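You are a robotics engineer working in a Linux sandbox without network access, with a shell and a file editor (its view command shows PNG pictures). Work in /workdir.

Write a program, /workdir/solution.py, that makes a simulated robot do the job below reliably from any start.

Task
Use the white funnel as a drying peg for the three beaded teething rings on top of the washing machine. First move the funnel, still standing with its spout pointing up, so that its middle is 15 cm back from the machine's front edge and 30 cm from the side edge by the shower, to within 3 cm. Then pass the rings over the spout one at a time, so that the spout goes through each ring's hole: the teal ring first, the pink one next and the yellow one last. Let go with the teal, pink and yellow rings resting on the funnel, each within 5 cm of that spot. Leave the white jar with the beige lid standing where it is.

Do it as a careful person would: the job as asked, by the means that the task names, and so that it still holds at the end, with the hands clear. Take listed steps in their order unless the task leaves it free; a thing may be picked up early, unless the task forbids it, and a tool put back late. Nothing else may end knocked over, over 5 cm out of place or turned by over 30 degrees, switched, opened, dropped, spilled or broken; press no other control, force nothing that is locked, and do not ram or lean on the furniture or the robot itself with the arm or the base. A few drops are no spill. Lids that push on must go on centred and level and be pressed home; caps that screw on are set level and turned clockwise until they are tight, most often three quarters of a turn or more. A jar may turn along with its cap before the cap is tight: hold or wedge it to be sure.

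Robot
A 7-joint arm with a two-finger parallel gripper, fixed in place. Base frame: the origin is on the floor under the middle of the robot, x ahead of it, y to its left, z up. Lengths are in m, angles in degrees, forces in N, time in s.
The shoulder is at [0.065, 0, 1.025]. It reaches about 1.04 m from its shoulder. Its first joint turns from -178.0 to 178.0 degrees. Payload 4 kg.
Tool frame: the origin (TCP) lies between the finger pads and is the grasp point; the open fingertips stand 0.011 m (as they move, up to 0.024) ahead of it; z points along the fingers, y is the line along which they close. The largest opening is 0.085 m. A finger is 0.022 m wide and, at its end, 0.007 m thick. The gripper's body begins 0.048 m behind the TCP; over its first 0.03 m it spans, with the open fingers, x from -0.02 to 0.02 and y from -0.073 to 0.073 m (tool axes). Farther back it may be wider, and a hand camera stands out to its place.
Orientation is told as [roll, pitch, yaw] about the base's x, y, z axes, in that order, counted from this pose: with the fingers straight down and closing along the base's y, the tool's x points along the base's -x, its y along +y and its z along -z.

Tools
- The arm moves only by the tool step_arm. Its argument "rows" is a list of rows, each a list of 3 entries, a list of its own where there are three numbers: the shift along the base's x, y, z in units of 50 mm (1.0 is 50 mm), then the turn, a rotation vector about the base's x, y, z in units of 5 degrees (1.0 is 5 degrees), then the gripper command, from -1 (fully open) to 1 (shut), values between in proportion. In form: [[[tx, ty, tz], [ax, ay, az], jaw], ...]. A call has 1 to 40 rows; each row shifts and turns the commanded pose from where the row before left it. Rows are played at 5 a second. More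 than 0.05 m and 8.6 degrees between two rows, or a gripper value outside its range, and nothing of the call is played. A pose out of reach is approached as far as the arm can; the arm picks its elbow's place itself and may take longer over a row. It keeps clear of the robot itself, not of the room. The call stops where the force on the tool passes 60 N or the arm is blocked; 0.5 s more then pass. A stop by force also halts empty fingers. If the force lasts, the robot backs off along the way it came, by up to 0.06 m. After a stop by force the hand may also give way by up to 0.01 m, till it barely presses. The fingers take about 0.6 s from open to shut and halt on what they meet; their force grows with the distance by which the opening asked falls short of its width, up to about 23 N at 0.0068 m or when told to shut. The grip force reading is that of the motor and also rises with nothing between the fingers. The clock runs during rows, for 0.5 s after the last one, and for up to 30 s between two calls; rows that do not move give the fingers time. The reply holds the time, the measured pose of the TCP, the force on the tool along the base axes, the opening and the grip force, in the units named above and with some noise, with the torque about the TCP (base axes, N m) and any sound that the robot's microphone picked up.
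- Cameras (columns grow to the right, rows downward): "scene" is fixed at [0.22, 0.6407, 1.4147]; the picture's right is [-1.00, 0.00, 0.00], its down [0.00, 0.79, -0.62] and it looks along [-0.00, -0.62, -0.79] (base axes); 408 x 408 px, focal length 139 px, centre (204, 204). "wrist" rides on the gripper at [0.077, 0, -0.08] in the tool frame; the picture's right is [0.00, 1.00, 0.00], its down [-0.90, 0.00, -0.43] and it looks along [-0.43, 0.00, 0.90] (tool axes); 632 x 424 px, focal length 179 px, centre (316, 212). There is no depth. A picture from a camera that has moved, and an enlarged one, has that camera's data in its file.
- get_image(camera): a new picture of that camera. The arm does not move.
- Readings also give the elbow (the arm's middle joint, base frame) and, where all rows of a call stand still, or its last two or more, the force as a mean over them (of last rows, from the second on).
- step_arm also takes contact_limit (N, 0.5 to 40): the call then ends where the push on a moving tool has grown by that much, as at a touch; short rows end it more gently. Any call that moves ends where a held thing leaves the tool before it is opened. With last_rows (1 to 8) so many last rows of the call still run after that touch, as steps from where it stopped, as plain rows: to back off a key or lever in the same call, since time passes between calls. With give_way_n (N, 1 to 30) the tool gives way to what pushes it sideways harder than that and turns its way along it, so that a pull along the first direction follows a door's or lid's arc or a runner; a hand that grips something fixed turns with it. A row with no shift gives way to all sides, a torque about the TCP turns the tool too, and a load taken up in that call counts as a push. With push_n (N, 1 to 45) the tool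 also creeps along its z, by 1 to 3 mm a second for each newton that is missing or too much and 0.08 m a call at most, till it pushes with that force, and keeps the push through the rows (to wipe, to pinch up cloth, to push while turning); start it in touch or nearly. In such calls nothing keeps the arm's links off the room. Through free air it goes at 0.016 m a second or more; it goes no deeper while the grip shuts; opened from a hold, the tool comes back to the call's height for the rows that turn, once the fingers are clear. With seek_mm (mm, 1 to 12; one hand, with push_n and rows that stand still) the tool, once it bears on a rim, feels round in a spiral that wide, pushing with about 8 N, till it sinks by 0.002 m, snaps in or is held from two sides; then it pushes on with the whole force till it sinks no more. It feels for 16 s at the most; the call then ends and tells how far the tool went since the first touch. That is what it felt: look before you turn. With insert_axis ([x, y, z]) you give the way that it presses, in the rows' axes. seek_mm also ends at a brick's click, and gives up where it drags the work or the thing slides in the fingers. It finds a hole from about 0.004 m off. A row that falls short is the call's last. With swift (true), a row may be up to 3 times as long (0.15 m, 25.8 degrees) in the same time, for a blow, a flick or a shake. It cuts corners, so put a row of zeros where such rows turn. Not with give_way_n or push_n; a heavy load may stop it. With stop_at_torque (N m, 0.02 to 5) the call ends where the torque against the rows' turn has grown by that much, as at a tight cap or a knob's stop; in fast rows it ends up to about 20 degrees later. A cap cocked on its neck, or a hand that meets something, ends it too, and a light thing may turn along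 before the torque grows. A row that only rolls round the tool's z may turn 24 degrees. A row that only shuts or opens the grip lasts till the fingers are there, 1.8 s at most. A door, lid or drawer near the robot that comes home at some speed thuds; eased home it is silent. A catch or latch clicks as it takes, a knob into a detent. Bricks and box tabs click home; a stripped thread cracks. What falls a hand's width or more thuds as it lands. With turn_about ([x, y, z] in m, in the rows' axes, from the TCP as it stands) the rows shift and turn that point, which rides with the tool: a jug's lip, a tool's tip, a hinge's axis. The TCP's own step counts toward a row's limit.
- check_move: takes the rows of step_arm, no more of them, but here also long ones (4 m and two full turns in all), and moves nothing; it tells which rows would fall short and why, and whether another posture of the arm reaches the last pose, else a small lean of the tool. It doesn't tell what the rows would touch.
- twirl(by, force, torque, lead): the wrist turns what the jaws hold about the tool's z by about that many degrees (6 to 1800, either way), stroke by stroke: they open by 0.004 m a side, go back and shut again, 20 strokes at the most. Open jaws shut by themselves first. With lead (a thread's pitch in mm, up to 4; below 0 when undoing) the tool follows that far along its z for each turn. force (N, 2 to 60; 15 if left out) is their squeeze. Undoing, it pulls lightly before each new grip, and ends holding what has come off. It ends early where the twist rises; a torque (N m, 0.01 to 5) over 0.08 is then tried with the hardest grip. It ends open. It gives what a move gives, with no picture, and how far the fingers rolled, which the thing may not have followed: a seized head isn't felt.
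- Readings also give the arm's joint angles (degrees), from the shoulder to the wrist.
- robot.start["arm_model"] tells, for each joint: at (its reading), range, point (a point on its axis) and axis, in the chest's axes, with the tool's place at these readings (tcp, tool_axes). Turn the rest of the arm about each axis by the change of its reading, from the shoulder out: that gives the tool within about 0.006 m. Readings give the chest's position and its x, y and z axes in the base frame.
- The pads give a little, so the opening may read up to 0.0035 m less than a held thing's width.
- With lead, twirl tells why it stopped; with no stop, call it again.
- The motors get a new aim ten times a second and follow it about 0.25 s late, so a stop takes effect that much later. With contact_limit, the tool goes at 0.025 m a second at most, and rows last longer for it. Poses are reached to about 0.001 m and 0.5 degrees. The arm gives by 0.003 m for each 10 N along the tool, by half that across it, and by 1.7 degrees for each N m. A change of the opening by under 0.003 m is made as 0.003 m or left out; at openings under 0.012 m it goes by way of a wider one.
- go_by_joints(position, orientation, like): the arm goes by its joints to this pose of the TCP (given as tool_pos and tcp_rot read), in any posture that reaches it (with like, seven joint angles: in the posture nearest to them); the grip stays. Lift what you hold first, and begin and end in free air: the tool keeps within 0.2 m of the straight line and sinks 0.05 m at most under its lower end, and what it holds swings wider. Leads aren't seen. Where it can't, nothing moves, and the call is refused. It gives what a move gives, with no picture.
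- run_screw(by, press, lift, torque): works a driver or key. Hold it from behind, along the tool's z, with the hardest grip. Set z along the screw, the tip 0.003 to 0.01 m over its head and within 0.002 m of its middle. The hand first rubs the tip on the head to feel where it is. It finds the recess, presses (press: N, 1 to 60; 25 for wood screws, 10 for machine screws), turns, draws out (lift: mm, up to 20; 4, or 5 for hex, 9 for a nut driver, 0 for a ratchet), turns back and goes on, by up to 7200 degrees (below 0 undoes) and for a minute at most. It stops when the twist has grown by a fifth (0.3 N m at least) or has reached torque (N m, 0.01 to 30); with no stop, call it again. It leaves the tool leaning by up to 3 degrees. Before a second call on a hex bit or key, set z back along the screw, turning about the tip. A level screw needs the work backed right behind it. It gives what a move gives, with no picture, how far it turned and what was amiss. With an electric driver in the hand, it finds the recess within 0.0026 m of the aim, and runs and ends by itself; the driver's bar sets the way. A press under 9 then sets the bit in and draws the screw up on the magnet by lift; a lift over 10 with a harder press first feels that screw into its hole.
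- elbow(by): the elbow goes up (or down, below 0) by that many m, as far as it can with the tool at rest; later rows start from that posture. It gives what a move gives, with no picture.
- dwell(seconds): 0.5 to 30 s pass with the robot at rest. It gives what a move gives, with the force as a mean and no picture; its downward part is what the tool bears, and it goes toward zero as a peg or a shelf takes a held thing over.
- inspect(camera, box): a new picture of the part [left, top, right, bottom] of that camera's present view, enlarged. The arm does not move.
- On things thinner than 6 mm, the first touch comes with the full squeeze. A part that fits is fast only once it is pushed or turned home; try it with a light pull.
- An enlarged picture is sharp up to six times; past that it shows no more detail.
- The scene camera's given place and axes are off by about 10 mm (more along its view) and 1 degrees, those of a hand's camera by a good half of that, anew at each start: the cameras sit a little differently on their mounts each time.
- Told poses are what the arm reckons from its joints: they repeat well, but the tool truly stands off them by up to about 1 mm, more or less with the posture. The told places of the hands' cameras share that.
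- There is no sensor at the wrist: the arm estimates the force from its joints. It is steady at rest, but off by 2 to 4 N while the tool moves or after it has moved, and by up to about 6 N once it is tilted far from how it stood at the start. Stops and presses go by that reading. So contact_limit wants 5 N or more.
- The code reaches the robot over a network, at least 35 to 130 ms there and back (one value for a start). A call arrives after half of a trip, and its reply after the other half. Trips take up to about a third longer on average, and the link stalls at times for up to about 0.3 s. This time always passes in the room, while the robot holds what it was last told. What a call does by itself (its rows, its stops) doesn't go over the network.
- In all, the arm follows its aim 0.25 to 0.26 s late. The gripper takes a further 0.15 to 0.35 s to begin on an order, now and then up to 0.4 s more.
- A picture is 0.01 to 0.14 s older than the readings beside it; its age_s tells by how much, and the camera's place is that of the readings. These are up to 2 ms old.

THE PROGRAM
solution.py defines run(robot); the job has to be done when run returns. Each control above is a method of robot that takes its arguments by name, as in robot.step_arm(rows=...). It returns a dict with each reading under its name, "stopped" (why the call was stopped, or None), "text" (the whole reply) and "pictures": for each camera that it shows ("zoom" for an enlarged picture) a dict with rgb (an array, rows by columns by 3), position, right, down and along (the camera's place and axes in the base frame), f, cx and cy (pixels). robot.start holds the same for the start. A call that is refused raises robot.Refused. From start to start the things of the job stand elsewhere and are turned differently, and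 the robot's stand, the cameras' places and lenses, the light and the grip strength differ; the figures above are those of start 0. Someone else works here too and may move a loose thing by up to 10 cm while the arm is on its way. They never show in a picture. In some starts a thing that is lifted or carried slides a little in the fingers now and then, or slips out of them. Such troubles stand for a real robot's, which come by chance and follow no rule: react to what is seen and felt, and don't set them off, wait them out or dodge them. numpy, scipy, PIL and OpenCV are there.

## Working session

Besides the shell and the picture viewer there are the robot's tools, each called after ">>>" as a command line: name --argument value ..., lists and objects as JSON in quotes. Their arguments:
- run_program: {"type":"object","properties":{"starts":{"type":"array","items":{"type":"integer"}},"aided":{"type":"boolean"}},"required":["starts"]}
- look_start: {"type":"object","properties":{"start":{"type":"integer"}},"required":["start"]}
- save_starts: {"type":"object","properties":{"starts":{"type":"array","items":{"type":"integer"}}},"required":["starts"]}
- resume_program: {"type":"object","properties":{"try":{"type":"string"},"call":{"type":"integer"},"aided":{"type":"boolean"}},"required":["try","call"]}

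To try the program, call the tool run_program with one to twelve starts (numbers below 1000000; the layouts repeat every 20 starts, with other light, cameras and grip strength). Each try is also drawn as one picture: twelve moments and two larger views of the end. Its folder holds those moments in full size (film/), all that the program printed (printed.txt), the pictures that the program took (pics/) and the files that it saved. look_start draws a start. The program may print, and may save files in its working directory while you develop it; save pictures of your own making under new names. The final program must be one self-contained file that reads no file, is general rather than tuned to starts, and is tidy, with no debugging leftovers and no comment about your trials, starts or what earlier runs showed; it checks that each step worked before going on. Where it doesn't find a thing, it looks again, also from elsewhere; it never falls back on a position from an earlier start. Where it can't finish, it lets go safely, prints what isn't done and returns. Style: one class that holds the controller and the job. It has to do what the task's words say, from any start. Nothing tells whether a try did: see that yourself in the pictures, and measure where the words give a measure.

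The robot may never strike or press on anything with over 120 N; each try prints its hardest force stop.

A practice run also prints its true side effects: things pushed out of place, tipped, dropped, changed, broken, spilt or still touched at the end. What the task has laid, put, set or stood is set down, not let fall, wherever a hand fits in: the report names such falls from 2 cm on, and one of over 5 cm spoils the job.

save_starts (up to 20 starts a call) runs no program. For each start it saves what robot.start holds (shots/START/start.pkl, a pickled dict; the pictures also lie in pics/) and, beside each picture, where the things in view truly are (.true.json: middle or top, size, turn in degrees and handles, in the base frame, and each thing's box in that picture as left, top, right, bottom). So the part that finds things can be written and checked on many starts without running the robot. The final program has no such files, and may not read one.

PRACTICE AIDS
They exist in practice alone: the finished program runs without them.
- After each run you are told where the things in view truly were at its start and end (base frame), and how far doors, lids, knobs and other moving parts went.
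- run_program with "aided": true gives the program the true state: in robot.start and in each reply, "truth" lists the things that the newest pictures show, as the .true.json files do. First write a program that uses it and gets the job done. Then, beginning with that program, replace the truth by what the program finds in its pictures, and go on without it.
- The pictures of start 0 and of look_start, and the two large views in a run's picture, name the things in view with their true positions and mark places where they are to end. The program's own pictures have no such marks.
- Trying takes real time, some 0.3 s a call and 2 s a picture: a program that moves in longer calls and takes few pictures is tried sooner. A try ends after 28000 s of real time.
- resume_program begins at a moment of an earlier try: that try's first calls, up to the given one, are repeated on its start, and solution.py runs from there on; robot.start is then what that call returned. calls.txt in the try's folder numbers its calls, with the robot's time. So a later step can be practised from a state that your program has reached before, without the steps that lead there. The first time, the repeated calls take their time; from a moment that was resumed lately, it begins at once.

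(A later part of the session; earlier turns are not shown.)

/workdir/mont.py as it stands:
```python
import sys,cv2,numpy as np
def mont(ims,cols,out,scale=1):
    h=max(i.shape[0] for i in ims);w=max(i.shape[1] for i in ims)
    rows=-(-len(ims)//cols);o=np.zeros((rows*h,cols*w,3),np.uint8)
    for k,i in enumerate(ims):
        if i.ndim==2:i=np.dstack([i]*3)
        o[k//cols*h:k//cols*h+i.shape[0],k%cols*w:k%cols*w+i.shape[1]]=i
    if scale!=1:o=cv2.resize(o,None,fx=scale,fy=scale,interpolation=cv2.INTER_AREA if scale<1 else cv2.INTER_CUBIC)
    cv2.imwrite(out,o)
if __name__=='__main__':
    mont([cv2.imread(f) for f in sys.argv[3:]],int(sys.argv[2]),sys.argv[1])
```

View /workdir/runs/004_start3/film.png

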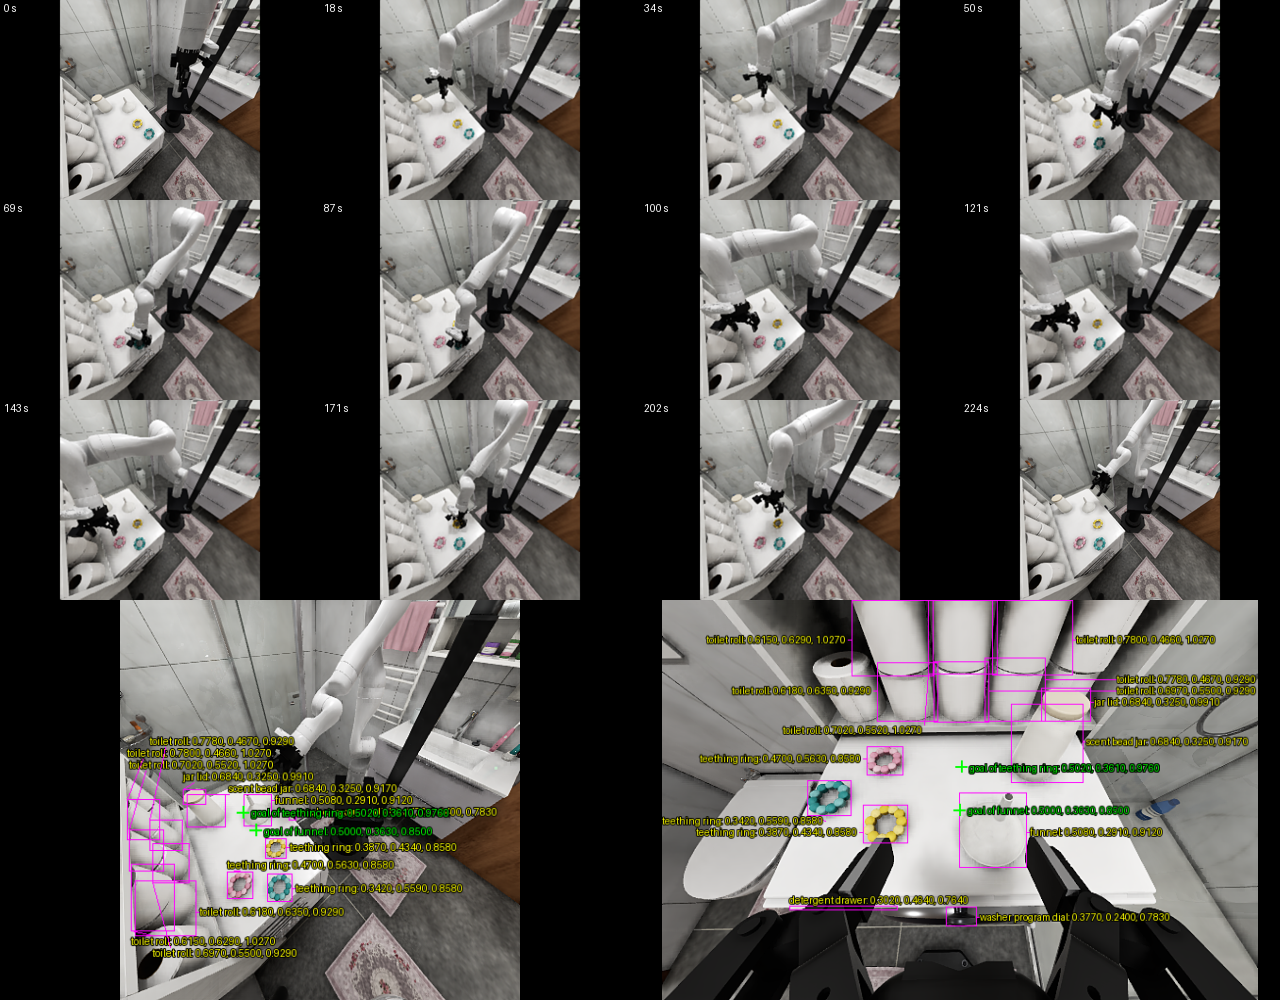

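```bash
cd /workdir && sed -n 90,200p runs/004_start3/trace.txt | sed 's/\["joints allow.*//' | cut -c1-250 | grep -v '^    truth' ; grep truth runs/004_start3/trace.txt | uniq
```

```text
#36 inspect
fit_ring(teal, [0.293, 0.4968, 0.8585]) -> {centre=[0.2924, 0.4962, 0.8619] normal=[-0.0065, -0.0208, 0.9998] bead=19.74 share=1}
best_heading() -> 60.65
#37 t=37.5 n=2 [0.2912, 0.4936, 1.0363] [0.0, 24.8, -119.2] F[-0.2, 0.2, -0.8] w=0.0853 g=0.1 j=[88, 18, 29, 95, -12, 46, 6]  
#38 t=39.7 n=8 [0.2921, 0.4943, 0.9058] [-0.3, 25.1, -119.3] F[-1.1, -1.6, -0.8] w=0.0853 g=0.0 j=[80, 27, 20, 108, -20, 23, 13]  
#39 inspect
fit_ring(teal, [0.2924, 0.4962, 0.8585]) -> {centre=[0.2945, 0.493, 0.9954] normal=[0.18, 0.2286, -0.9568] bead=20.76 share=1}
#40 t=42.9 n=12 [0.2928, 0.4908, 1.0298] [0.2, 25.0, -119.4] F[-1.4, -0.5, -1.2] w=0.0853 g=0.0 j=[88, 18, 29, 96, -11, 44, 5]  
#41 t=44.7 n=5c [0.2936, 0.4911, 1.007] [0.2, 25.0, -119.4] F[-0.4, -0.5, -0.5] w=0.0853 g=0.1 j=[86, 19, 28, 99, -12, 40, 6]  
#42 t=46.9 n=4 [0.2935, 0.4911, 1.0072] [0.2, 25.0, -119.4] F[-0.3, -0.5, -0.6] w=0.0 g=29.6 j=[86, 19, 28, 99, -12, 40, 6]  ['mean force: [-0.4, -0.42, -0.57]', "joints allow a turn about the tool's z of: [60.0, -230.0]"]
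#43 t=49.1 n=4 [0.2934, 0.4911, 1.0072] [0.2, 25.0, -119.4] F[-0.3, -0.4, -0.5] w=0.0853 g=0.1 j=[86, 19, 28, 99, -12, 40, 6]  ['mean force: [-0.41, -0.45, -0.55]', "joints allow a turn about the tool's z of: [60.0, -230.0]"]
pick_ring(teal) -> False
#44 t=50.0 n=2 [0.2938, 0.4907, 1.0379] [-0.1, 25.3, -119.5] F[-1.5, -0.5, -2.0] w=0.0853 g=0.0 j=[87, 17, 28, 95, -11, 45, 5]  
#45 t=52.8 n=11 [0.3917, 0.2539, 1.1794] [-0.4, 24.9, -135.1] F[-0.3, -1.5, -0.3] w=0.0853 g=0.0 j=[80, -6, 41, 92, 1, 68, 7]  
#46 get_image
note_things() -> {'pink', 'teal', 'yellow', 'jar'}
#47 inspect
spot_funnel() -> ([0.5079, 0.2916, 0.975], 1.465)
survey() -> set()
best_heading() -> 63.36
#48 t=56.1 n=12 [0.3367, 0.5395, 1.0371] [0.3, 25.0, -116.7] F[-1.9, -1.0, -0.9] w=0.0853 g=0.1 j=[82, 26, 30, 83, -19, 50, 15]  
#49 get_image
note_things() -> {'pink', 'teal', 'yellow'}
#50 inspect
fit_ring(teal, [0.3428, 0.5575, 0.8585]) -> {centre=[0.3439, 0.5575, 0.8623] normal=[-0.0085, -0.0202, 0.9998] bead=14.02 share=1}
best_heading() -> 71.29
#51 t=57.5 n=3 [0.3425, 0.5556, 1.037] [0.0, 24.8, -108.9] F[-1.5, 0.0, -0.5] w=0.0853 g=0.1 j=[77, 28, 27, 79, -23, 53, 26]  
#52 t=59.7 n=8 [0.3435, 0.555, 0.9057] [-0.3, 25.1, -108.5] F[-1.7, -1.3, -1.3] w=0.0853 g=0.0 j=[73, 35, 20, 92, -32, 33, 36]  
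#53 inspect
fit_ring(teal, [0.3439, 0.5575, 0.8585]) -> {centre=[0.3435, 0.5577, 0.8616] normal=[-0.0056, -0.0144, 0.9999] bead=13.96 share=1}
#54 t=61.0 n=3 [0.3422, 0.5545, 0.8922] [0.2, 24.9, -108.7] F[-1.1, -1.0, -0.5] w=0.0853 g=0.1 j=[73, 36, 20, 93, -32, 31, 36]  
#55 t=62.0 n=2 [0.3432, 0.5558, 0.8924] [0.2, 25.0, -108.7] F[-1.1, -0.6, -1.4] w=0.0853 g=0.1 j=[73, 36, 20, 93, -32, 31, 36]  
#56 t=63.8 n=5c [0.3427, 0.5553, 0.8705] [0.0, 25.3, -108.8] F[-0.4, -1.6, -0.6] w=0.0853 g=0.0 j=[71, 38, 17, 94, -34, 28, 39]  
#57 t=66.7 n=4 [0.343, 0.5556, 0.8748] [-0.1, 25.3, -108.7] F[-2.2, -2.9, 4.8] w=0.0437 g=32.6 j=[71, 38, 17, 94, -34, 28, 38]  ['mean force: [-1.56, -2.48, 3.11]', "joints allow a turn about the tool's z of: [240.0, -210.0]"]
#58 t=69.1 n=4 [0.3428, 0.5554, 0.8747] [0.0, 25.3, -108.7] F[-1.2, -0.8, -1.0] w=0.0853 g=0.1 j=[72, 38, 17, 94, -34, 28, 38]  ['mean force: [-1.24, -0.78, -0.83]', "joints allow a turn about the tool's z of: [240.0, -210.0]"]
pick_ring(teal) -> False
#59 t=71.0 n=7 [0.3423, 0.5554, 1.0337] [0.0, 25.3, -108.7] F[-1.4, -1.0, -1.3] w=0.0853 g=0.0 j=[77, 28, 26, 80, -24, 52, 26]  
#60 t=74.2 n=13 [0.3921, 0.2538, 1.1796] [0.0, 24.8, -135.2] F[-0.7, -0.3, -0.1] w=0.0853 g=0.1 j=[78, -6, 39, 91, 1, 68, 7]  
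#61 get_image
note_things() -> {'pink', 'teal', 'yellow', 'jar'}
#62 inspect
spot_funnel() -> ([0.5079, 0.2916, 0.975], 1.486)
survey() -> set()
best_heading() -> 63.59
#63 t=77.5 n=12 [0.3332, 0.5399, 1.0362] [-0.5, 25.0, -116.9] F[-1.5, -1.8, -0.4] w=0.0853 g=0.0 j=[80, 25, 27, 83, -18, 50, 14]  
#64 get_image
note_things() -> {'pink', 'teal', 'yellow'}
#65 inspect
fit_ring(teal, [0.3428, 0.5575, 0.8585]) -> {centre=[0.3428, 0.5565, 0.8621] normal=[0.0085, -0.0263, 0.9996] bead=26.37 share=1}
best_heading() -> 67.28
#66 t=78.8 n=2 [0.342, 0.5539, 1.0372] [0.2, 24.9, -112.6] F[-1.2, -1.4, -0.6] w=0.0853 g=0.2 j=[77, 27, 25, 79, -20, 52, 19]  
#67 t=81.0 n=8 [0.3419, 0.554, 0.9053] [0.2, 24.9, -112.6] F[-1.8, -0.3, -0.9] w=0.0853 g=0.0 j=[74, 35, 20, 92, -27, 32, 27]  
#68 inspect
fit_ring(teal, [0.3428, 0.5565, 0.8585]) -> {centre=[0.3425, 0.5565, 0.8615] normal=[-0.006, -0.0136, 0.9999] bead=26.4 share=1}
#69 t=82.2 n=3 [0.3417, 0.5539, 0.8928] [-0.1, 25.4, -112.7] F[-0.8, -0.9, -0.5] w=0.0853 g=0.1 j=[73, 36, 18, 94, -28, 29, 29]  
#70 t=84.0 n=5c [0.3415, 0.5544, 0.8702] [0.2, 25.0, -112.5] F[-1.7, -1.6, -1.5] w=0.0853 g=0.0 j=[72, 38, 16, 94, -29, 26, 30]  
#71 t=87.0 n=4 [0.3405, 0.5557, 0.875] [0.0, 24.9, -112.7] F[-3.9, -0.5, 5.8] w=0.0439 g=33.5 j=[73, 38, 17, 94, -29, 27, 29]  ['mean force: [-3.37, -1.22, 3.29]', "joints allow a turn about the tool's z of: [230.0, -220.0]"]
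#72 t=89.4 n=4 [0.3406, 0.5554, 0.8749] [0.0, 24.9, -112.7] F[-1.4, -1.4, -0.9] w=0.0853 g=0.2 j=[73, 38, 17, 94, -28, 27, 29]  ['mean force: [-1.44, -1.34, -0.8]', "joints allow a turn about the tool's z of: [230.0, -220.0]"]
pick_ring(teal) -> False
#73 t=91.3 n=7 [0.3417, 0.5543, 1.0334] [0.0, 24.9, -112.7] F[-1.3, -2.5, -1.3] w=0.0853 g=0.1 j=[77, 28, 25, 80, -20, 51, 19]  
#74 t=94.5 n=13 [0.392, 0.2538, 1.1793] [0.0, 25.2, -135.1] F[-0.7, -0.2, -1.2] w=0.0853 g=0.0 j=[70, -5, 33, 92, 0, 68, 8]  
#75 get_image
note_things() -> {'pink', 'teal', 'yellow', 'jar'}
#76 inspect
spot_funnel() -> ([0.5086, 0.2909, 0.975], 1.38)
survey() -> set()
#77 t=96.8 n=7 [0.4833, 0.2652, 1.0464] [0.0, 24.9, -135.0] F[-1.1, 0.0, -0.9] w=0.0853 g=0.1 j=[62, 12, 43, 101, -24, 49, 36]  
#78 inspect
see_spout() -> [0.5079, 0.2915, 0.975]
fit_ring(teal, [0.5079, 0.2915, 0.908]) -> None
best_heading() -> 93.76
#79 t=99.7 n=11 [0.4762, 0.5404, 1.0377] [0.2, 24.8, -86.3] F[-1.1, -0.3, -0.5] w=0.0853 g=0.0 j=[54, 42, 22, 54, -36, 74, 62]  
#80 get_image
note_things() -> {'pink', 'yellow'}
#81 inspect
fit_ring(pink, [0.4743, 0.5584, 0.8585]) -> {centre=[0.4724, 0.5594, 0.862] normal=[-0.0318, -0.0203, 0.9993] bead=3.351 share=1}
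best_heading() -> 93.35
#82 t=100.9 n=2 [0.4731, 0.5572, 1.0367] [-0.3, 24.8, -86.7] F[-1.2, -0.6, -1.5] w=0.0853 g=0.0 j=[55, 44, 24, 50, -38, 76, 60]  
#83 t=103.1 n=8 [0.4722, 0.556, 0.9058] [0.1, 25.2, -86.5] F[-1.2, -0.9, -1.3] w=0.0853 g=0.1 j=[55, 48, 21, 67, -42, 57, 71]  
#84 inspect
fit_ring(pink, [0.4724, 0.5594, 0.8585]) -> {centre=[0.4721, 0.5594, 0.8612] normal=[-0.0124, -0.0085, 0.9999] bead=3.363 share=0.9924}
#85 t=104.4 n=3 [0.4725, 0.5574, 0.8915] [0.0, 25.1, -87.0] F[-0.8, 0.0, -0.7] w=0.0853 g=0.1 j=[55, 49, 20, 68, -43, 55, 71]  
#86 t=105.3 n=2 [0.4726, 0.5572, 0.8932] [0.0, 25.1, -86.5] F[-1.0, -1.4, 0.3] w=0.0853 g=0.1 j=[55, 49, 20, 67, -43, 56, 72]  
#87 t=106.3 n=2 [0.472, 0.5566, 0.8923] [0.0, 24.6, -86.5] F[0.1, -0.2, -1.6] w=0.0853 g=0.1 j=[55, 49, 20, 67, -42, 56, 71]  
#88 t=108.1 n=5c [0.4717, 0.5569, 0.8702] [0.0, 25.1, -87.0] F[-0.9, -1.0, -0.7] w=0.0853 g=0.1 j=[55, 50, 19, 69, -43, 53, 73]  
#89 t=110.4 n=4 [0.4712, 0.5569, 0.8749] [0.1, 25.4, -86.8] F[-3.6, -2.2, 6.0] w=0.0437 g=30.7 j=[55, 50, 19, 69, -43, 53, 73]  ['mean force: [-2.27, -1.94, 2.58]', "joints allow a turn about the tool's z of: [260.0, -160.0]"]
#90 t=112.8 n=4 [0.471, 0.5568, 0.8748] [0.0, 25.3, -86.8] F[-1.8, -1.4, -1.1] w=0.0853 g=0.0 j=[55, 50, 19, 69, -43, 53, 73]  ['mean force: [-1.63, -1.31, -0.97]', "joints allow a turn about the tool's z of: [260.0, -160.0]"]
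pick_ring(pink) -> False
#91 t=114.7 n=7 [0.4715, 0.5564, 1.0329] [0.0, 25.3, -86.8] F[-0.9, -1.1, -0.3] w=0.0853 g=0.0 j=[55, 43, 23, 53, -37, 73, 60]  
#92 t=117.9 n=13 [0.392, 0.2542, 1.1799] [0.0, 25.2, -135.2] F[-0.6, -0.2, -1.7] w=0.0853 g=0.0 j=[72, -6, 34, 92, 0, 68, 8]  
#93 get_image
note_things() -> {'pink', 'yellow', 'jar'}
    truth funn[0.508, 0.291, 0.912]/0 teet[0.292, 0.496, 0.858]/0 teet[0.472, 0.559, 0.858]/0 teet[0.39, 0.433, 0.858]/0
    truth funn[0.508, 0.291, 0.912]/0 teet[0.343, 0.557, 0.858]/0 teet[0.472, 0.559, 0.858]/0 teet[0.39, 0.433, 0.858]/0
    truth funn[0.508, 0.291, 0.912]/0 teet[0.342, 0.556, 0.858]/0 teet[0.472, 0.559, 0.858]/0 teet[0.39, 0.433, 0.858]/0
    truth funn[0.508, 0.291, 0.912]/0 teet[0.342, 0.559, 0.858]/0 teet[0.472, 0.559, 0.858]/0 teet[0.39, 0.433, 0.858]/0
    truth funn[0.508, 0.291, 0.912]/0 teet[0.342, 0.559, 0.858]/0 teet[0.471, 0.56, 0.858]/0 teet[0.39, 0.433, 0.858]/0
    truth funn[0.508, 0.291, 0.912]/0 teet[0.342, 0.559, 0.858]/0 teet[0.471, 0.561, 0.858]/0 teet[0.39, 0.433, 0.858]/0
    truth funn[0.508, 0.291, 0.912]/0 teet[0.342, 0.559, 0.858]/0 teet[0.47, 0.563, 0.858]/0 teet[0.39, 0.433, 0.858]/0
    truth funn[0.508, 0.291, 0.912]/0 teet[0.342, 0.559, 0.858]/0 teet[0.47, 0.563, 0.858]/0 teet[0.389, 0.432, 0.858]/0
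    truth funn[0.508, 0.291, 0.912]/0 teet[0.342, 0.559, 0.858]/0 teet[0.47, 0.563, 0.858]/0 teet[0.387, 0.431, 0.858]/0
    truth funn[0.508, 0.291, 0.912]/0 teet[0.342, 0.559, 0.858]/0 teet[0.47, 0.563, 0.858]/0 teet[0.387, 0.434, 0.858]/0
```

```bash
cd /workdir && ls runs/004_start3/pics | grep png | head -80 | tr '\n' ' '; sed -n 1,60p runs/004_start3/calls.txt | cut -c1-120
```

```text
000_scene.png 000_wrist.png 003_wrist.png 005_zoom.png 008_wrist.png 009_wrist.png 010_zoom.png 012_zoom.png 013_wrist.png 017_zoom.png 020_wrist.png 021_zoom.png 024_zoom.png 025_wrist.png 027_zoom.png 031_wrist.png 032_zoom.png 034_zoom.png 035_wrist.png 037_zoom.png 041_wrist.png 042_zoom.png 046_zoom.png 055_wrist.png 056_zoom.png 059_wrist.png 060_zoom.png 063_zoom.png 074_wrist.png 075_zoom.png 077_wrist.png 078_zoom.png 082_zoom.png 091_wrist.png 092_zoom.png 094_zoom.png 097_wrist.png 098_zoom.png 101_zoom.png 112_wrist.png 113_zoom.png 116_wrist.png 117_zoom.png 120_zoom.png 129_wrist.png 130_zoom.png 132_wrist.png 133_zoom.png 137_zoom.png 146_wrist.png 147_zoom.png 150_zoom.png 152_wrist.png 153_zoom.png 156_zoom.png 165_wrist.png 166_zoom.png 169_wrist.png 170_zoom.png 173_zoom.png 181_wrist.png 182_zoom.png 184_wrist.png 185_zoom.png 189_zoom.png 198_wrist.png 199_zoom.png 201_zoom.png 203_wrist.png 204_zoom.png 207_zoom.png 1 5.7 s step_arm
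2 5.8 s get_image
3 9.6 s step_arm
4 9.7 s inspect
5 12.3 s step_arm
6 12.4 s get_image
7 12.7 s get_image
8 12.8 s inspect
9 14.9 s step_arm
10 15.0 s inspect
11 15.1 s get_image
12 16.7 s step_arm
13 17.7 s step_arm
14 17.7 s inspect
15 18.7 s step_arm
16 21.0 s step_arm
17 21.1 s get_image
18 21.2 s inspect
19 23.3 s step_arm
20 23.4 s inspect
21 23.4 s get_image
22 25.1 s step_arm
23 25.2 s inspect
24 26.2 s step_arm
25 28.3 s step_arm
26 28.4 s get_image
27 28.5 s inspect
28 30.6 s step_arm
29 30.7 s inspect
30 30.8 s get_image
31 32.4 s step_arm
32 32.5 s inspect
33 33.5 s step_arm
34 36.3 s step_arm
35 36.4 s get_image
36 36.5 s inspect
37 37.5 s step_arm
38 39.7 s step_arm
39 39.8 s inspect
40 42.9 s step_arm
41 44.7 s step_arm
42 46.9 s step_arm
43 49.1 s step_arm
44 50.0 s step_arm
45 52.8 s step_arm
46 52.9 s get_image
47 53.0 s inspect
48 56.1 s step_arm
49 56.2 s get_image
50 56.3 s inspect
51 57.5 s step_arm
52 59.7 s step_arm
53 59.8 s inspect
54 61.0 s step_arm
55 62.0 s step_arm
56 63.8 s step_arm
57 66.7 s step_arm
58 69.1 s step_arm
59 71.0 s step_arm
60 74.2 s step_arm
```

```bash
cd /workdir && cat > solution.py <<'EOF'
import numpy as np
def run(robot):
    def jaw(o): return 1-2*o/0.085
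    def show(tag,r): print(tag, r['clock'], r['tool_pos'], r['tcp_rot'], r['wrist_force'], r['width'], r['grasp_force'], r['stopped'])
    def pic():
        r=robot.inspect(camera='wrist', box=[166,150,466,351])
        print([ (t['name'],t['centre'],t.get('size'),t.get('tilt')) for t in r.get('truth',[]) if 'ring' in t['name']])
    pic()
    for o in (0.076,0.072,0.068,0.064,0.060,0.056,0.05,0.0):
        r=robot.step_arm(rows=[[[0,0,0],[0,0,0],jaw(o)]]*4); show(o,r); pic()
    r=robot.step_arm(rows=[[[0,0,0.2],[0,0,0],1]]*4); show('up',r); pic()
    robot.inspect(camera='scene', box=[100,180,220,300])
    r=robot.step_arm(rows=[[[0,0,0],[0,0,0],jaw(0.06)]]*4); show('0.06',r); pic()
    r=robot.step_arm(rows=[[[0,0,0],[0,0,0],jaw(0.066)]]*4); show('0.066',r); pic()
    r=robot.step_arm(rows=[[[0,0,-0.2],[0,0,0],jaw(0.066)]]*4); show('down',r); pic()
    r=robot.step_arm(rows=[[[0,0,0],[0,0,0],-1]]*4); show('open',r); pic()
EOF
```

```text
(no output)
```

>>> resume_program --try "004_start3" --call 56 --aided true

```text
start 3: the program ran to its end; ended at 88 s after 28 calls; force stops 0; side effects: teething ring was let fall 3 cm into its place; picture: runs/005_start3/film.png
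truly, at the start (base frame, m): funnel middle [0.508, 0.291, 0.912], turned -126.0 degrees; washer top top [0.5, 0.363, 0.85], turned -45.0 degrees; teething ring middle [0.292, 0.496, 0.858], turned -176.0 degrees; teething ring middle [0.472, 0.559, 0.858], turned -29.0 degrees; teething ring middle [0.39, 0.433, 0.858], turned -25.0 degrees; scent bead jar middle [0.684, 0.325, 0.917], turned 9.0 degrees
truly, at the end (base frame, m): funnel middle [0.508, 0.291, 0.912], turned -126.0 degrees; washer top top [0.5, 0.363, 0.85], turned -45.0 degrees; teething ring middle [0.348, 0.558, 0.858], turned -163.0 degrees; teething ring middle [0.472, 0.559, 0.858], turned -29.0 degrees; teething ring middle [0.39, 0.433, 0.858], turned -25.0 degrees; scent bead jar middle [0.684, 0.325, 0.917], turned 9.0 degrees; toilet roll middle [0.526, 0.723, 0.929], turned -135.0 degrees; toilet roll middle [0.618, 0.635, 0.929], turned -88.0 degrees; toilet roll middle [0.615, 0.629, 1.027], turned -41.0 degrees; toilet roll middle [0.697, 0.55, 0.929], turned 6.0 degrees; toilet roll middle [0.702, 0.552, 1.027], turned 53.0 degrees; jar lid middle [0.684, 0.325, 0.991], turned 9.0 degrees; toilet roll middle [0.778, 0.467, 0.929], turned 100.0 degrees
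truly, parts that move: washer program dial turns from 0 (shut) to 310 (open) degrees: 0 at the start, 0 to 0 on the way, 0 at the end; detergent drawer slides from 0 (shut) to 170 (open) mm: 0 at the start, 0 to 0 on the way, 0 at the end
, ('teething ring', [0.39, 0.433, 0.858], [0.074, 0.064, 0.017], 0)]
0.056 75.7 [0.3422, 0.5554, 0.8728] [0.0, 25.3, -108.7] [-2.6, -1.3, 4.5] 0.0556 7.5 None
[('teething ring', [0.344, 0.56, 0.859], [0.074, 0.064, 0.017], 0), ('teething ring', [0.472, 0.559, 0.858], [0.074, 0.064, 0.017], 0), ('teething ring', [0.39, 0.433, 0.858], [0.074, 0.064, 0.017], 0)]
0.05 77.0 [0.3434, 0.5552, 0.8734] [0.0, 25.1, -108.7] [-2.3, -0.8, -0.9] 0.0528 8.4 stopped in row 1: the held thing left the tool; the commanded pose is now the measured one
[('teething ring', [0.345, 0.561, 0.859], [0.074, 0.064, 0.017], 0), ('teething ring', [0.472, 0.559, 0.858], [0.074, 0.064, 0.017], 0), ('teething ring', [0.39, 0.433, 0.858], [0.074, 0.064, 0.017], 0)]
0.0 78.5 [0.3427, 0.5553, 0.8747] [0.0, 25.3, -108.5] [-3.9, -2.9, 3.1] 0.0447 34.2 None
[('teething ring', [0.345, 0.562, 0.859], [0.074, 0.064, 0.017], 0), ('teething ring', [0.472, 0.559, 0.858], [0.074, 0.064, 0.017], 0), ('teething ring', [0.39, 0.433, 0.858], [0.074, 0.064, 0.017], 0)]
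up 79.9 [0.3438, 0.5549, 0.9127] [0.0, 25.3, -108.5] [-0.9, 0.0, -1.9] 0.0445 33.0 None
[('teething ring', [0.346, 0.561, 0.896], [0.074, 0.064, 0.017], 0), ('teething ring', [0.472, 0.559, 0.858], [0.074, 0.064, 0.017], 0), ('teething ring', [0.39, 0.433, 0.858], [0.074, 0.064, 0.017], 0)]
0.06 81.8 [0.3438, 0.5548, 0.9127] [0.0, 25.3, -108.6] [-1.0, 0.0, -1.6] 0.0601 0.0 None
[('teething ring', [0.348, 0.557, 0.858], [0.074, 0.064, 0.017], 0), ('teething ring', [0.472, 0.559, 0.858], [0.074, 0.064, 0.017], 0), ('teething ring', [0.39, 0.433, 0.858], [0.074, 0.064, 0.017], 0)]
0.066 83.7 [0.3439, 0.5548, 0.9127] [0.0, 25.3, -108.6] [-1.0, -0.1, -1.5] 0.066 0.0 None
[('teething ring', [0.348, 0.557, 0.858], [0.074, 0.064, 0.017], 0), ('teething ring', [0.472, 0.559, 0.858], [0.074, 0.064, 0.017], 0), ('teething ring', [0.39, 0.433, 0.858], [0.074, 0.064, 0.017], 0)]
down 85.1 [0.348, 0.5556, 0.8824] [1.0, 25.9, -108.5] [0.2, -3.1, 10.2] 0.0681 4.9 None
[('teething ring', [0.348, 0.558, 0.856], [0.074, 0.064, 0.017], 3), ('teething ring', [0.472, 0.559, 0.858], [0.074, 0.064, 0.017], 0), ('teething ring', [0.39, 0.433, 0.858], [0.074, 0.064, 0.017], 0)]
open 87.8 [0.3488, 0.5553, 0.8825] [1.4, 25.9, -108.3] [-2.7, -0.6, -0.3] 0.0853 0.0 None
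[('teething ring', [0.348, 0.558, 0.858], [0.074, 0.064, 0.017], 0), ('teething ring', [0.472, 0.559, 0.858], [0.074, 0.064, 0.017], 0), ('teething ring', [0.39, 0.433, 0.858], [0.074, 0.064, 0.017], 0)]
```

```bash
cd /workdir && grep -v '^\[(' runs/005_start3/printed.txt; grep '^\[(' runs/005_start3/printed.txt | cut -c1-70; ls runs/005_start3/pics | grep zoom.png | tr '\n' ' '; export OMP_NUM_THREADS=1; python3 mont.py v/a.png 4 $(ls runs/005_start3/pics/*zoom.png | tail -15 | head -12)
```

```text
0.076 65.4 [0.3427, 0.5556, 0.8707] [0.0, 25.3, -108.8] [-0.4, -1.5, -0.5] 0.0764 0.1 None
0.072 67.2 [0.3427, 0.5556, 0.8707] [0.0, 25.3, -108.8] [-0.4, -1.6, -0.7] 0.0723 0.1 None
0.068 69.2 [0.3428, 0.5555, 0.8712] [0.0, 25.3, -108.8] [-0.3, -1.2, 0.7] 0.0676 1.4 None
0.064 71.1 [0.3427, 0.5551, 0.872] [0.0, 25.3, -108.8] [-0.8, -2.1, 2.1] 0.0629 3.4 None
0.06 73.2 [0.3425, 0.5556, 0.8721] [-0.2, 25.2, -108.9] [-1.8, -2.1, 3.3] 0.0595 14.8 None
0.056 75.7 [0.3422, 0.5554, 0.8728] [0.0, 25.3, -108.7] [-2.6, -1.3, 4.5] 0.0556 7.5 None
0.05 77.0 [0.3434, 0.5552, 0.8734] [0.0, 25.1, -108.7] [-2.3, -0.8, -0.9] 0.0528 8.4 stopped in row 1: the held thing left the tool; the commanded pose is now the measured one
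0.0 78.5 [0.3427, 0.5553, 0.8747] [0.0, 25.3, -108.5] [-3.9, -2.9, 3.1] 0.0447 34.2 None
up 79.9 [0.3438, 0.5549, 0.9127] [0.0, 25.3, -108.5] [-0.9, 0.0, -1.9] 0.0445 33.0 None
0.06 81.8 [0.3438, 0.5548, 0.9127] [0.0, 25.3, -108.6] [-1.0, 0.0, -1.6] 0.0601 0.0 None
0.066 83.7 [0.3439, 0.5548, 0.9127] [0.0, 25.3, -108.6] [-1.0, -0.1, -1.5] 0.066 0.0 None
down 85.1 [0.348, 0.5556, 0.8824] [1.0, 25.9, -108.5] [0.2, -3.1, 10.2] 0.0681 4.9 None
open 87.8 [0.3488, 0.5553, 0.8825] [1.4, 25.9, -108.3] [-2.7, -0.6, -0.3] 0.0853 0.0 None
[('teething ring', [0.343, 0.557, 0.858], [0.074, 0.064, 0.017], 0), (
[('teething ring', [0.343, 0.557, 0.858], [0.074, 0.064, 0.017], 0), (
[('teething ring', [0.343, 0.557, 0.858], [0.074, 0.064, 0.017], 0), (
[('teething ring', [0.343, 0.557, 0.858], [0.074, 0.064, 0.017], 0), (
[('teething ring', [0.343, 0.558, 0.858], [0.074, 0.064, 0.017], 0), (
[('teething ring', [0.344, 0.558, 0.859], [0.074, 0.064, 0.017], 0), (
[('teething ring', [0.344, 0.56, 0.859], [0.074, 0.064, 0.017], 0), ('
[('teething ring', [0.345, 0.561, 0.859], [0.074, 0.064, 0.017], 0), (
[('teething ring', [0.345, 0.562, 0.859], [0.074, 0.064, 0.017], 0), (
[('teething ring', [0.346, 0.561, 0.896], [0.074, 0.064, 0.017], 0), (
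[('teething ring', [0.348, 0.557, 0.858], [0.074, 0.064, 0.017], 0), (
[('teething ring', [0.348, 0.557, 0.858], [0.074, 0.064, 0.017], 0), (
[('teething ring', [0.348, 0.558, 0.856], [0.074, 0.064, 0.017], 3), (
[('teething ring', [0.348, 0.558, 0.858], [0.074, 0.064, 0.017], 0), (
069_zoom.png 071_zoom.png 074_zoom.png 076_zoom.png 078_zoom.png 081_zoom.png 083_zoom.png 085_zoom.png 088_zoom.png 090_zoom.png 091_zoom.png 093_zoom.png 096_zoom.png 098_zoom.png 100_zoom.png 
```

View /workdir/v/a.png

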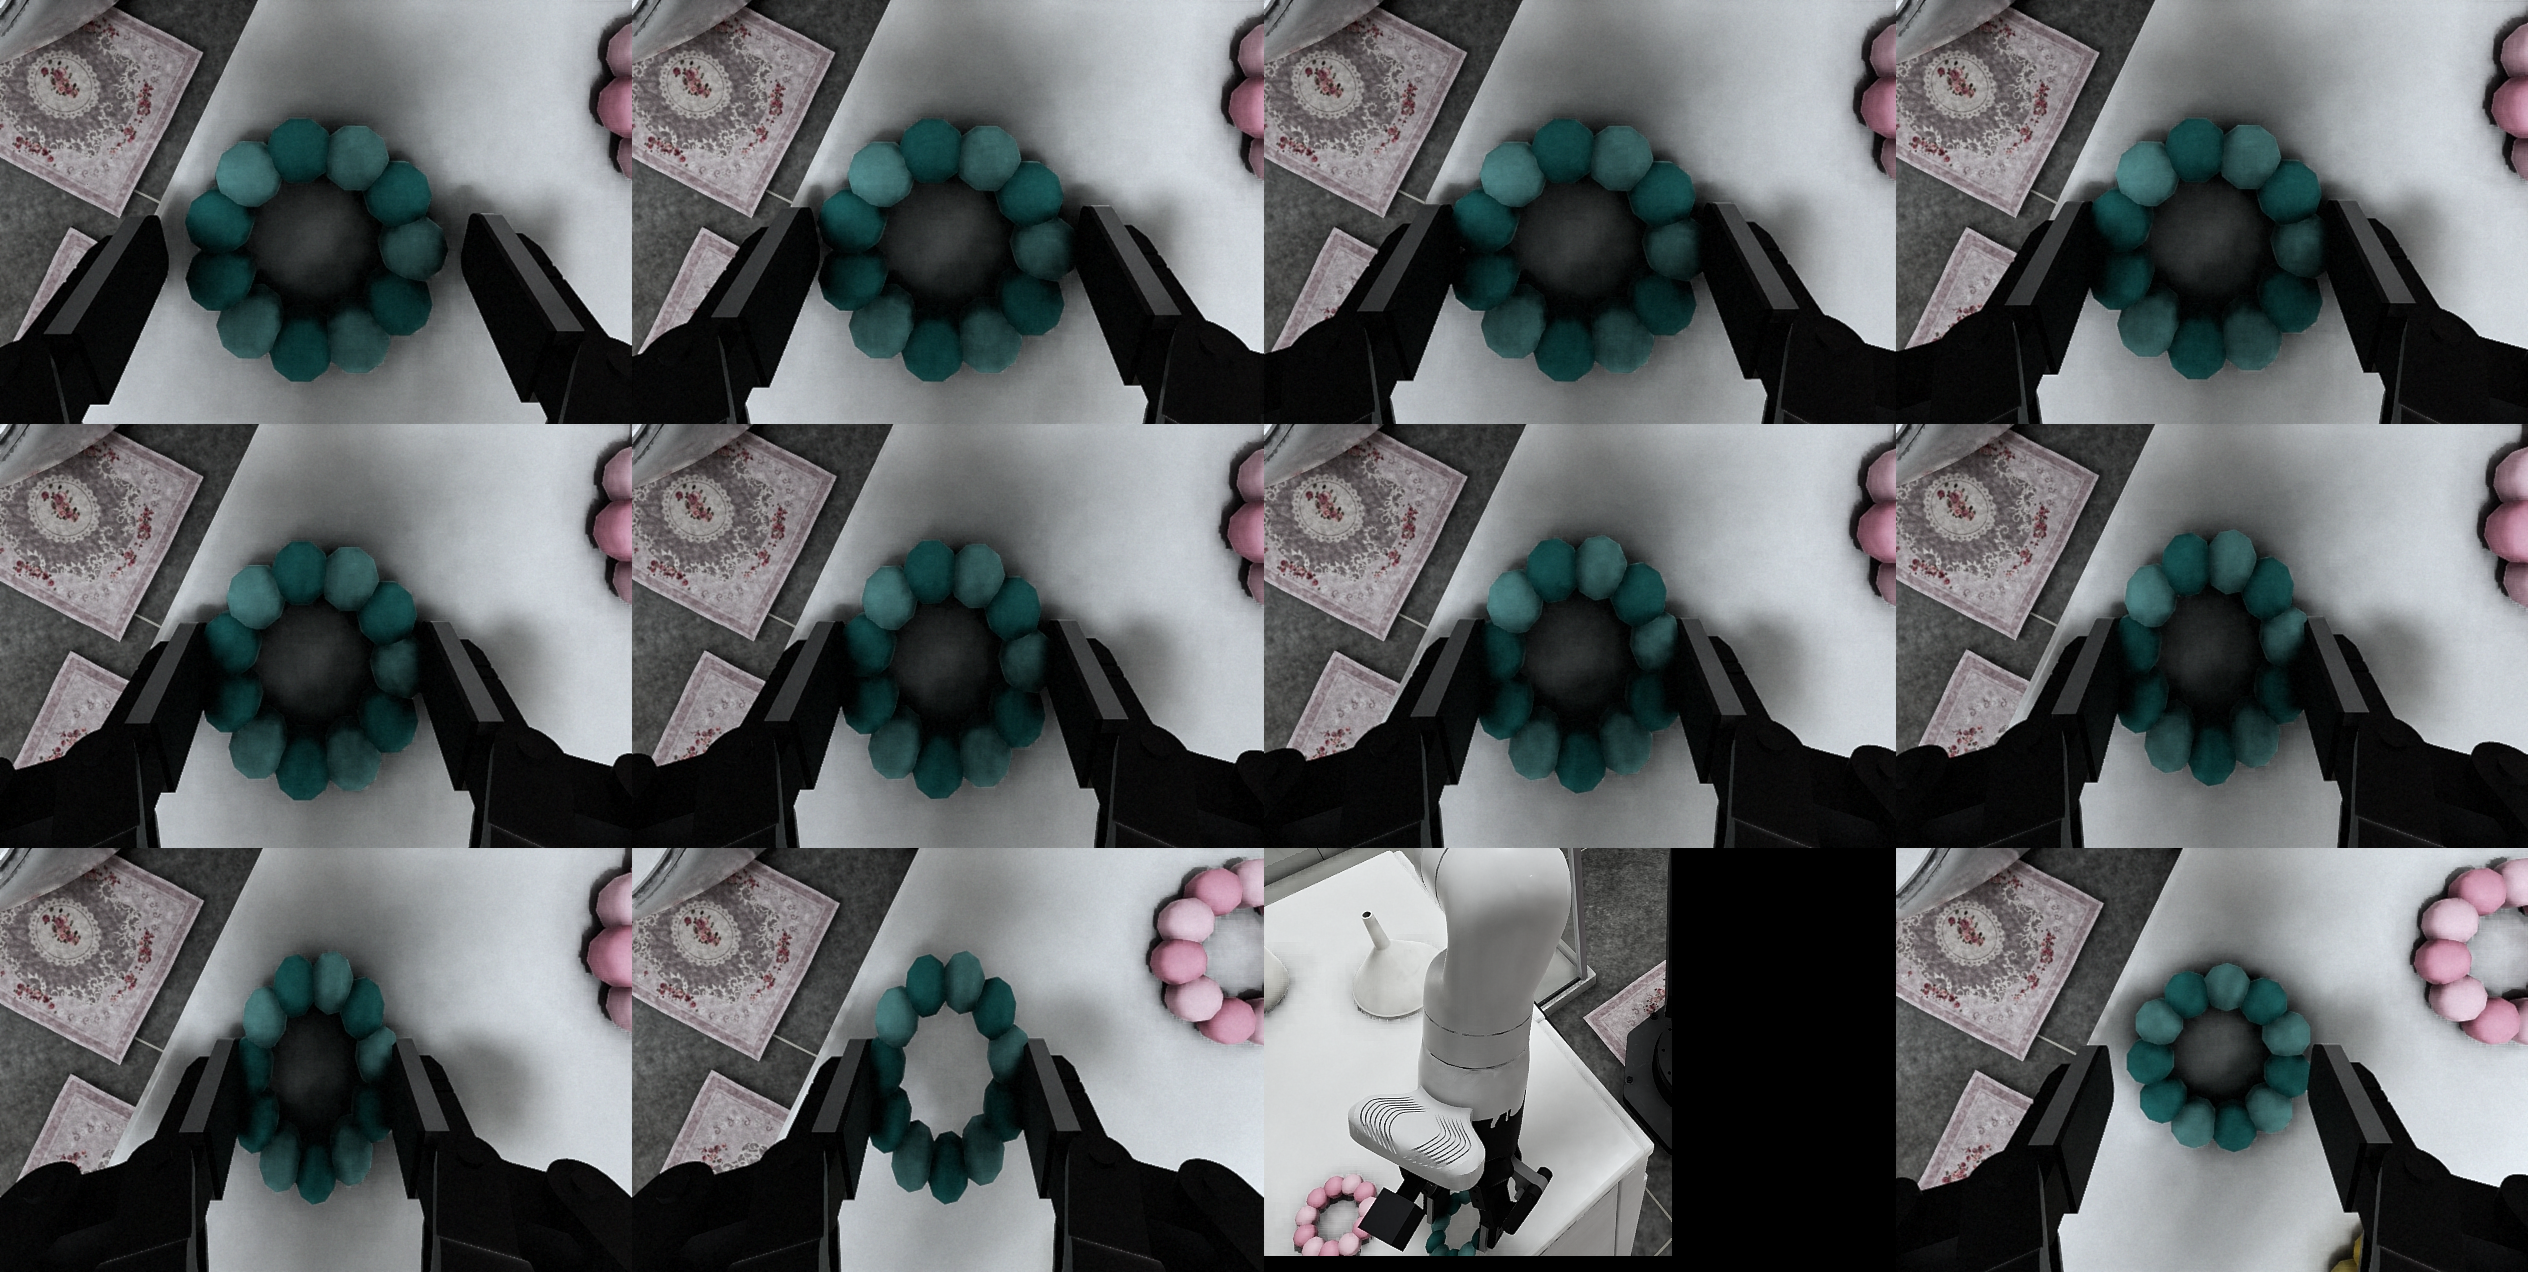

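```bash
cd /workdir && cat > solution.py <<'EOF'
import numpy as np
def run(robot):
    def jaw(o): return 1-2*o/0.085
    def show(tag,r): print(tag, r['clock'], r['tool_pos'], r['wrist_force'], r['width'], r['grasp_force'], r['stopped'])
    def pic():
        r=robot.inspect(camera='wrist', box=[166,150,466,351])
        t=[t for t in r.get('truth',[]) if 'ring' in t['name']][0]
        print('    ',t['centre'],t.get('turn',t.get('yaw')),t.get('tilt'))
        return np.array(t['centre'])
    pos=np.array(robot.start['tool_pos'])
    h=np.array([np.cos(np.radians(71.3)),np.sin(np.radians(71.3)),0])
    def go(p,o,n=3):
        nonlocal pos
        r=robot.step_arm(rows=[[list((p-pos)/n/0.05),[0,0,0],jaw(o)]]*n+[[[0,0,0],[0,0,0],jaw(o)]]); pos=np.array(r['tool_pos']); return r
    for o,z in ((0.064,0.8725),(0.060,0.8735),(0.056,0.8745),(0.052,0.875),(0.0,0.876)):
        c=pic()
        p=c-0.004*h; p[2]=z
        go(p,0.085)
        r=go(p,o); show(o,r); pic()
        r=go(p+[0,0,0.012],o); show('up',r); pic()
        r=robot.step_arm(rows=[[[0.2,0,0],[0,0,0],jaw(o)],[[-0.2,0,0.2],[0,0,0],jaw(o)],[[0,0.2,-0.2],[0,0,0],jaw(o)],[[0,-0.2,0],[0,0,0],jaw(o)]]*3); show('moved',r)
        pos=np.array(r['tool_pos'])
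        r=robot.dwell(seconds=5); show('dwell',r); pic()
        r=go(p,o); show('down',r)
        r=go(p,0.085); show('open',r)
    pic()
EOF
```

```text
(no output)
```

>>> resume_program --try "004_start3" --call 56 --aided true

```text
start 3: the program ran to its end; ended at 147 s after 56 calls; force stops 0; side effects: teether tipped; picture: runs/006_start3/film.png
truly, at the start (base frame, m): funnel middle [0.508, 0.291, 0.912], turned -126.0 degrees; washer top top [0.5, 0.363, 0.85], turned -45.0 degrees; teething ring middle [0.292, 0.496, 0.858], turned -176.0 degrees; teething ring middle [0.472, 0.559, 0.858], turned -29.0 degrees; teething ring middle [0.39, 0.433, 0.858], turned -25.0 degrees; scent bead jar middle [0.684, 0.325, 0.917], turned 9.0 degrees
truly, at the end (base frame, m): funnel middle [0.508, 0.291, 0.912], turned -126.0 degrees; washer top top [0.5, 0.363, 0.85], turned -45.0 degrees; teething ring middle [0.351, 0.561, 0.882], turned -108.0 degrees; teething ring middle [0.472, 0.559, 0.858], turned -29.0 degrees; teething ring middle [0.39, 0.433, 0.858], turned -25.0 degrees; scent bead jar middle [0.684, 0.325, 0.917], turned 9.0 degrees; toilet roll middle [0.526, 0.723, 0.929], turned -135.0 degrees; toilet roll middle [0.618, 0.635, 0.929], turned -88.0 degrees; toilet roll middle [0.615, 0.629, 1.027], turned -41.0 degrees; toilet roll middle [0.697, 0.55, 0.929], turned 6.0 degrees; toilet roll middle [0.702, 0.552, 1.027], turned 53.0 degrees; jar lid middle [0.684, 0.325, 0.991], turned 9.0 degrees; toilet roll middle [0.778, 0.467, 0.929], turned 100.0 degrees
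421, 0.5535, 0.873] [-1.3, -0.5, -3.1] 0.0611 1.9 stopped in row 4: the held thing left the tool; the commanded pose is now the measured one
     [0.345, 0.56, 0.859] -175.0 0
up 85.6 [0.3417, 0.5541, 0.8857] [-2.4, -0.5, -1.4] 0.0611 2.3 None
     [0.344, 0.561, 0.871] -175.0 0
moved 88.6 [0.3413, 0.5538, 0.885] [-2.1, -0.9, -1.7] 0.0611 2.5 None
dwell 94.2 [0.3416, 0.5538, 0.8856] [-1.6, -0.1, -0.6] 0.0611 2.3 None
     [0.344, 0.561, 0.872] -175.0 0
down 95.6 [0.3426, 0.5537, 0.8741] [-1.1, -1.2, -1.6] 0.0611 2.0 None
open 97.4 [0.3414, 0.555, 0.8741] [-1.2, -1.1, -0.3] 0.0853 0.1 None
     [0.345, 0.561, 0.858] -175.0 0
0.056 101.0 [0.3439, 0.557, 0.8739] [-1.5, -0.6, -1.7] 0.0577 4.0 stopped in row 4: the held thing left the tool; the commanded pose is now the measured one
     [0.346, 0.563, 0.86] -174.0 0
up 102.4 [0.3433, 0.5571, 0.8865] [-1.0, 0.2, -1.3] 0.058 4.1 None
     [0.345, 0.563, 0.872] -174.0 0
moved 105.5 [0.3428, 0.5569, 0.886] [-0.8, -1.2, -1.4] 0.058 3.3 None
dwell 111.0 [0.3431, 0.557, 0.8859] [-0.9, -1.2, -1.4] 0.058 3.5 None
     [0.345, 0.563, 0.872] -174.0 0
down 112.4 [0.3449, 0.5574, 0.8747] [-1.8, -0.4, -0.6] 0.058 3.8 None
open 114.2 [0.3438, 0.5574, 0.8751] [-1.8, -1.1, -0.8] 0.0853 0.0 None
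     [0.346, 0.563, 0.858] -172.0 0
0.052 118.5 [0.3448, 0.5593, 0.8744] [-1.3, 0.4, -2.4] 0.0551 0.0 None
     [0.346, 0.565, 0.859] -171.0 0
up 120.7 [0.3452, 0.5597, 0.8886] [-1.4, -2.0, 0.4] 0.0525 11.4 None
     [0.347, 0.565, 0.859] -167.0 0
moved 121.7 [0.3461, 0.562, 0.8939] [-0.8, -1.0, -0.3] 0.0525 0.0 stopped in row 3: the held thing left the tool; the commanded pose is now the measured one
dwell 127.3 [0.3462, 0.5618, 0.8943] [-1.0, -0.7, 0.0] 0.0525 0.1 None
     [0.35, 0.565, 0.858] -166.0 0
down 128.7 [0.3455, 0.561, 0.8856] [-2.1, -1.7, 11.1] 0.0528 2.5 None
open 130.1 [0.3447, 0.562, 0.8736] [-0.8, 3.2, 9.2] 0.0853 0.0 None
     [0.35, 0.559, 0.856] -165.0 0
0.0 132.9 [0.3455, 0.5536, 0.8768] [-3.0, -3.1, 8.5] 0.0117 37.1 None
     [0.347, 0.559, 0.882] -109.0 90
up 134.3 [0.3492, 0.5545, 0.8806] [-0.8, -1.2, -1.3] 0.0112 36.5 None
     [0.351, 0.56, 0.886] -109.0 90
moved 137.4 [0.3481, 0.5542, 0.8812] [-0.7, -1.3, -2.5] 0.0112 37.2 None
dwell 143.0 [0.3482, 0.5544, 0.881] [-0.8, -1.0, -2.6] 0.0112 37.4 None
     [0.35, 0.56, 0.886] -109.0 90
down 144.4 [0.3493, 0.5555, 0.8768] [-1.7, -1.8, 1.8] 0.0112 36.4 None
open 147.0 [0.3491, 0.5549, 0.8749] [-0.3, -1.9, -2.4] 0.0853 0.1 None
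     [0.351, 0.561, 0.882] -108.0 90
```

```bash
cd /workdir && cat runs/006_start3/printed.txt; export OMP_NUM_THREADS=1; python3 -c "
import glob,mont
from PIL import Image
import numpy as np
f=sorted(glob.glob('runs/006_start3/pics/*zoom.png'))[-21:-1]
import subprocess
subprocess.run(['python3','mont.py','v/a.png','4']+f)
im=Image.open('v/a.png'); im.resize((im.width*6//10,im.height*6//10)).save('v/a.png')
"
```

```text
     [0.343, 0.557, 0.858] 178.0 0
0.064 67.2 [0.3418, 0.553, 0.8741] [-1.4, -2.7, 0.1] 0.0629 3.8 None
     [0.343, 0.558, 0.858] 179.0 0
up 68.6 [0.3421, 0.5533, 0.883] [-1.5, -0.7, -2.1] 0.0629 3.4 None
     [0.344, 0.558, 0.867] 179.0 0
moved 71.8 [0.3417, 0.5535, 0.8832] [-0.8, -1.9, -1.3] 0.0629 3.1 None
dwell 77.3 [0.3417, 0.5534, 0.883] [-0.9, -1.9, -1.2] 0.0629 2.6 None
     [0.343, 0.558, 0.867] 179.0 0
down 78.9 [0.3418, 0.5534, 0.8739] [-1.7, 0.2, 1.2] 0.0629 3.1 None
open 80.7 [0.3416, 0.5527, 0.8701] [-0.7, -0.4, -0.8] 0.0853 0.0 None
     [0.343, 0.558, 0.858] 179.0 0
0.06 84.1 [0.3421, 0.5535, 0.873] [-1.3, -0.5, -3.1] 0.0611 1.9 stopped in row 4: the held thing left the tool; the commanded pose is now the measured one
     [0.345, 0.56, 0.859] -175.0 0
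up 85.6 [0.3417, 0.5541, 0.8857] [-2.4, -0.5, -1.4] 0.0611 2.3 None
     [0.344, 0.561, 0.871] -175.0 0
moved 88.6 [0.3413, 0.5538, 0.885] [-2.1, -0.9, -1.7] 0.0611 2.5 None
dwell 94.2 [0.3416, 0.5538, 0.8856] [-1.6, -0.1, -0.6] 0.0611 2.3 None
     [0.344, 0.561, 0.872] -175.0 0
down 95.6 [0.3426, 0.5537, 0.8741] [-1.1, -1.2, -1.6] 0.0611 2.0 None
open 97.4 [0.3414, 0.555, 0.8741] [-1.2, -1.1, -0.3] 0.0853 0.1 None
     [0.345, 0.561, 0.858] -175.0 0
0.056 101.0 [0.3439, 0.557, 0.8739] [-1.5, -0.6, -1.7] 0.0577 4.0 stopped in row 4: the held thing left the tool; the commanded pose is now the measured one
     [0.346, 0.563, 0.86] -174.0 0
up 102.4 [0.3433, 0.5571, 0.8865] [-1.0, 0.2, -1.3] 0.058 4.1 None
     [0.345, 0.563, 0.872] -174.0 0
moved 105.5 [0.3428, 0.5569, 0.886] [-0.8, -1.2, -1.4] 0.058 3.3 None
dwell 111.0 [0.3431, 0.557, 0.8859] [-0.9, -1.2, -1.4] 0.058 3.5 None
     [0.345, 0.563, 0.872] -174.0 0
down 112.4 [0.3449, 0.5574, 0.8747] [-1.8, -0.4, -0.6] 0.058 3.8 None
open 114.2 [0.3438, 0.5574, 0.8751] [-1.8, -1.1, -0.8] 0.0853 0.0 None
     [0.346, 0.563, 0.858] -172.0 0
0.052 118.5 [0.3448, 0.5593, 0.8744] [-1.3, 0.4, -2.4] 0.0551 0.0 None
     [0.346, 0.565, 0.859] -171.0 0
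up 120.7 [0.3452, 0.5597, 0.8886] [-1.4, -2.0, 0.4] 0.0525 11.4 None
     [0.347, 0.565, 0.859] -167.0 0
moved 121.7 [0.3461, 0.562, 0.8939] [-0.8, -1.0, -0.3] 0.0525 0.0 stopped in row 3: the held thing left the tool; the commanded pose is now the measured one
dwell 127.3 [0.3462, 0.5618, 0.8943] [-1.0, -0.7, 0.0] 0.0525 0.1 None
     [0.35, 0.565, 0.858] -166.0 0
down 128.7 [0.3455, 0.561, 0.8856] [-2.1, -1.7, 11.1] 0.0528 2.5 None
open 130.1 [0.3447, 0.562, 0.8736] [-0.8, 3.2, 9.2] 0.0853 0.0 None
     [0.35, 0.559, 0.856] -165.0 0
0.0 132.9 [0.3455, 0.5536, 0.8768] [-3.0, -3.1, 8.5] 0.0117 37.1 None
     [0.347, 0.559, 0.882] -109.0 90
up 134.3 [0.3492, 0.5545, 0.8806] [-0.8, -1.2, -1.3] 0.0112 36.5 None
     [0.351, 0.56, 0.886] -109.0 90
moved 137.4 [0.3481, 0.5542, 0.8812] [-0.7, -1.3, -2.5] 0.0112 37.2 None
dwell 143.0 [0.3482, 0.5544, 0.881] [-0.8, -1.0, -2.6] 0.0112 37.4 None
     [0.35, 0.56, 0.886] -109.0 90
down 144.4 [0.3493, 0.5555, 0.8768] [-1.7, -1.8, 1.8] 0.0112 36.4 None
open 147.0 [0.3491, 0.5549, 0.8749] [-0.3, -1.9, -2.4] 0.0853 0.1 None
     [0.351, 0.561, 0.882] -108.0 90
```

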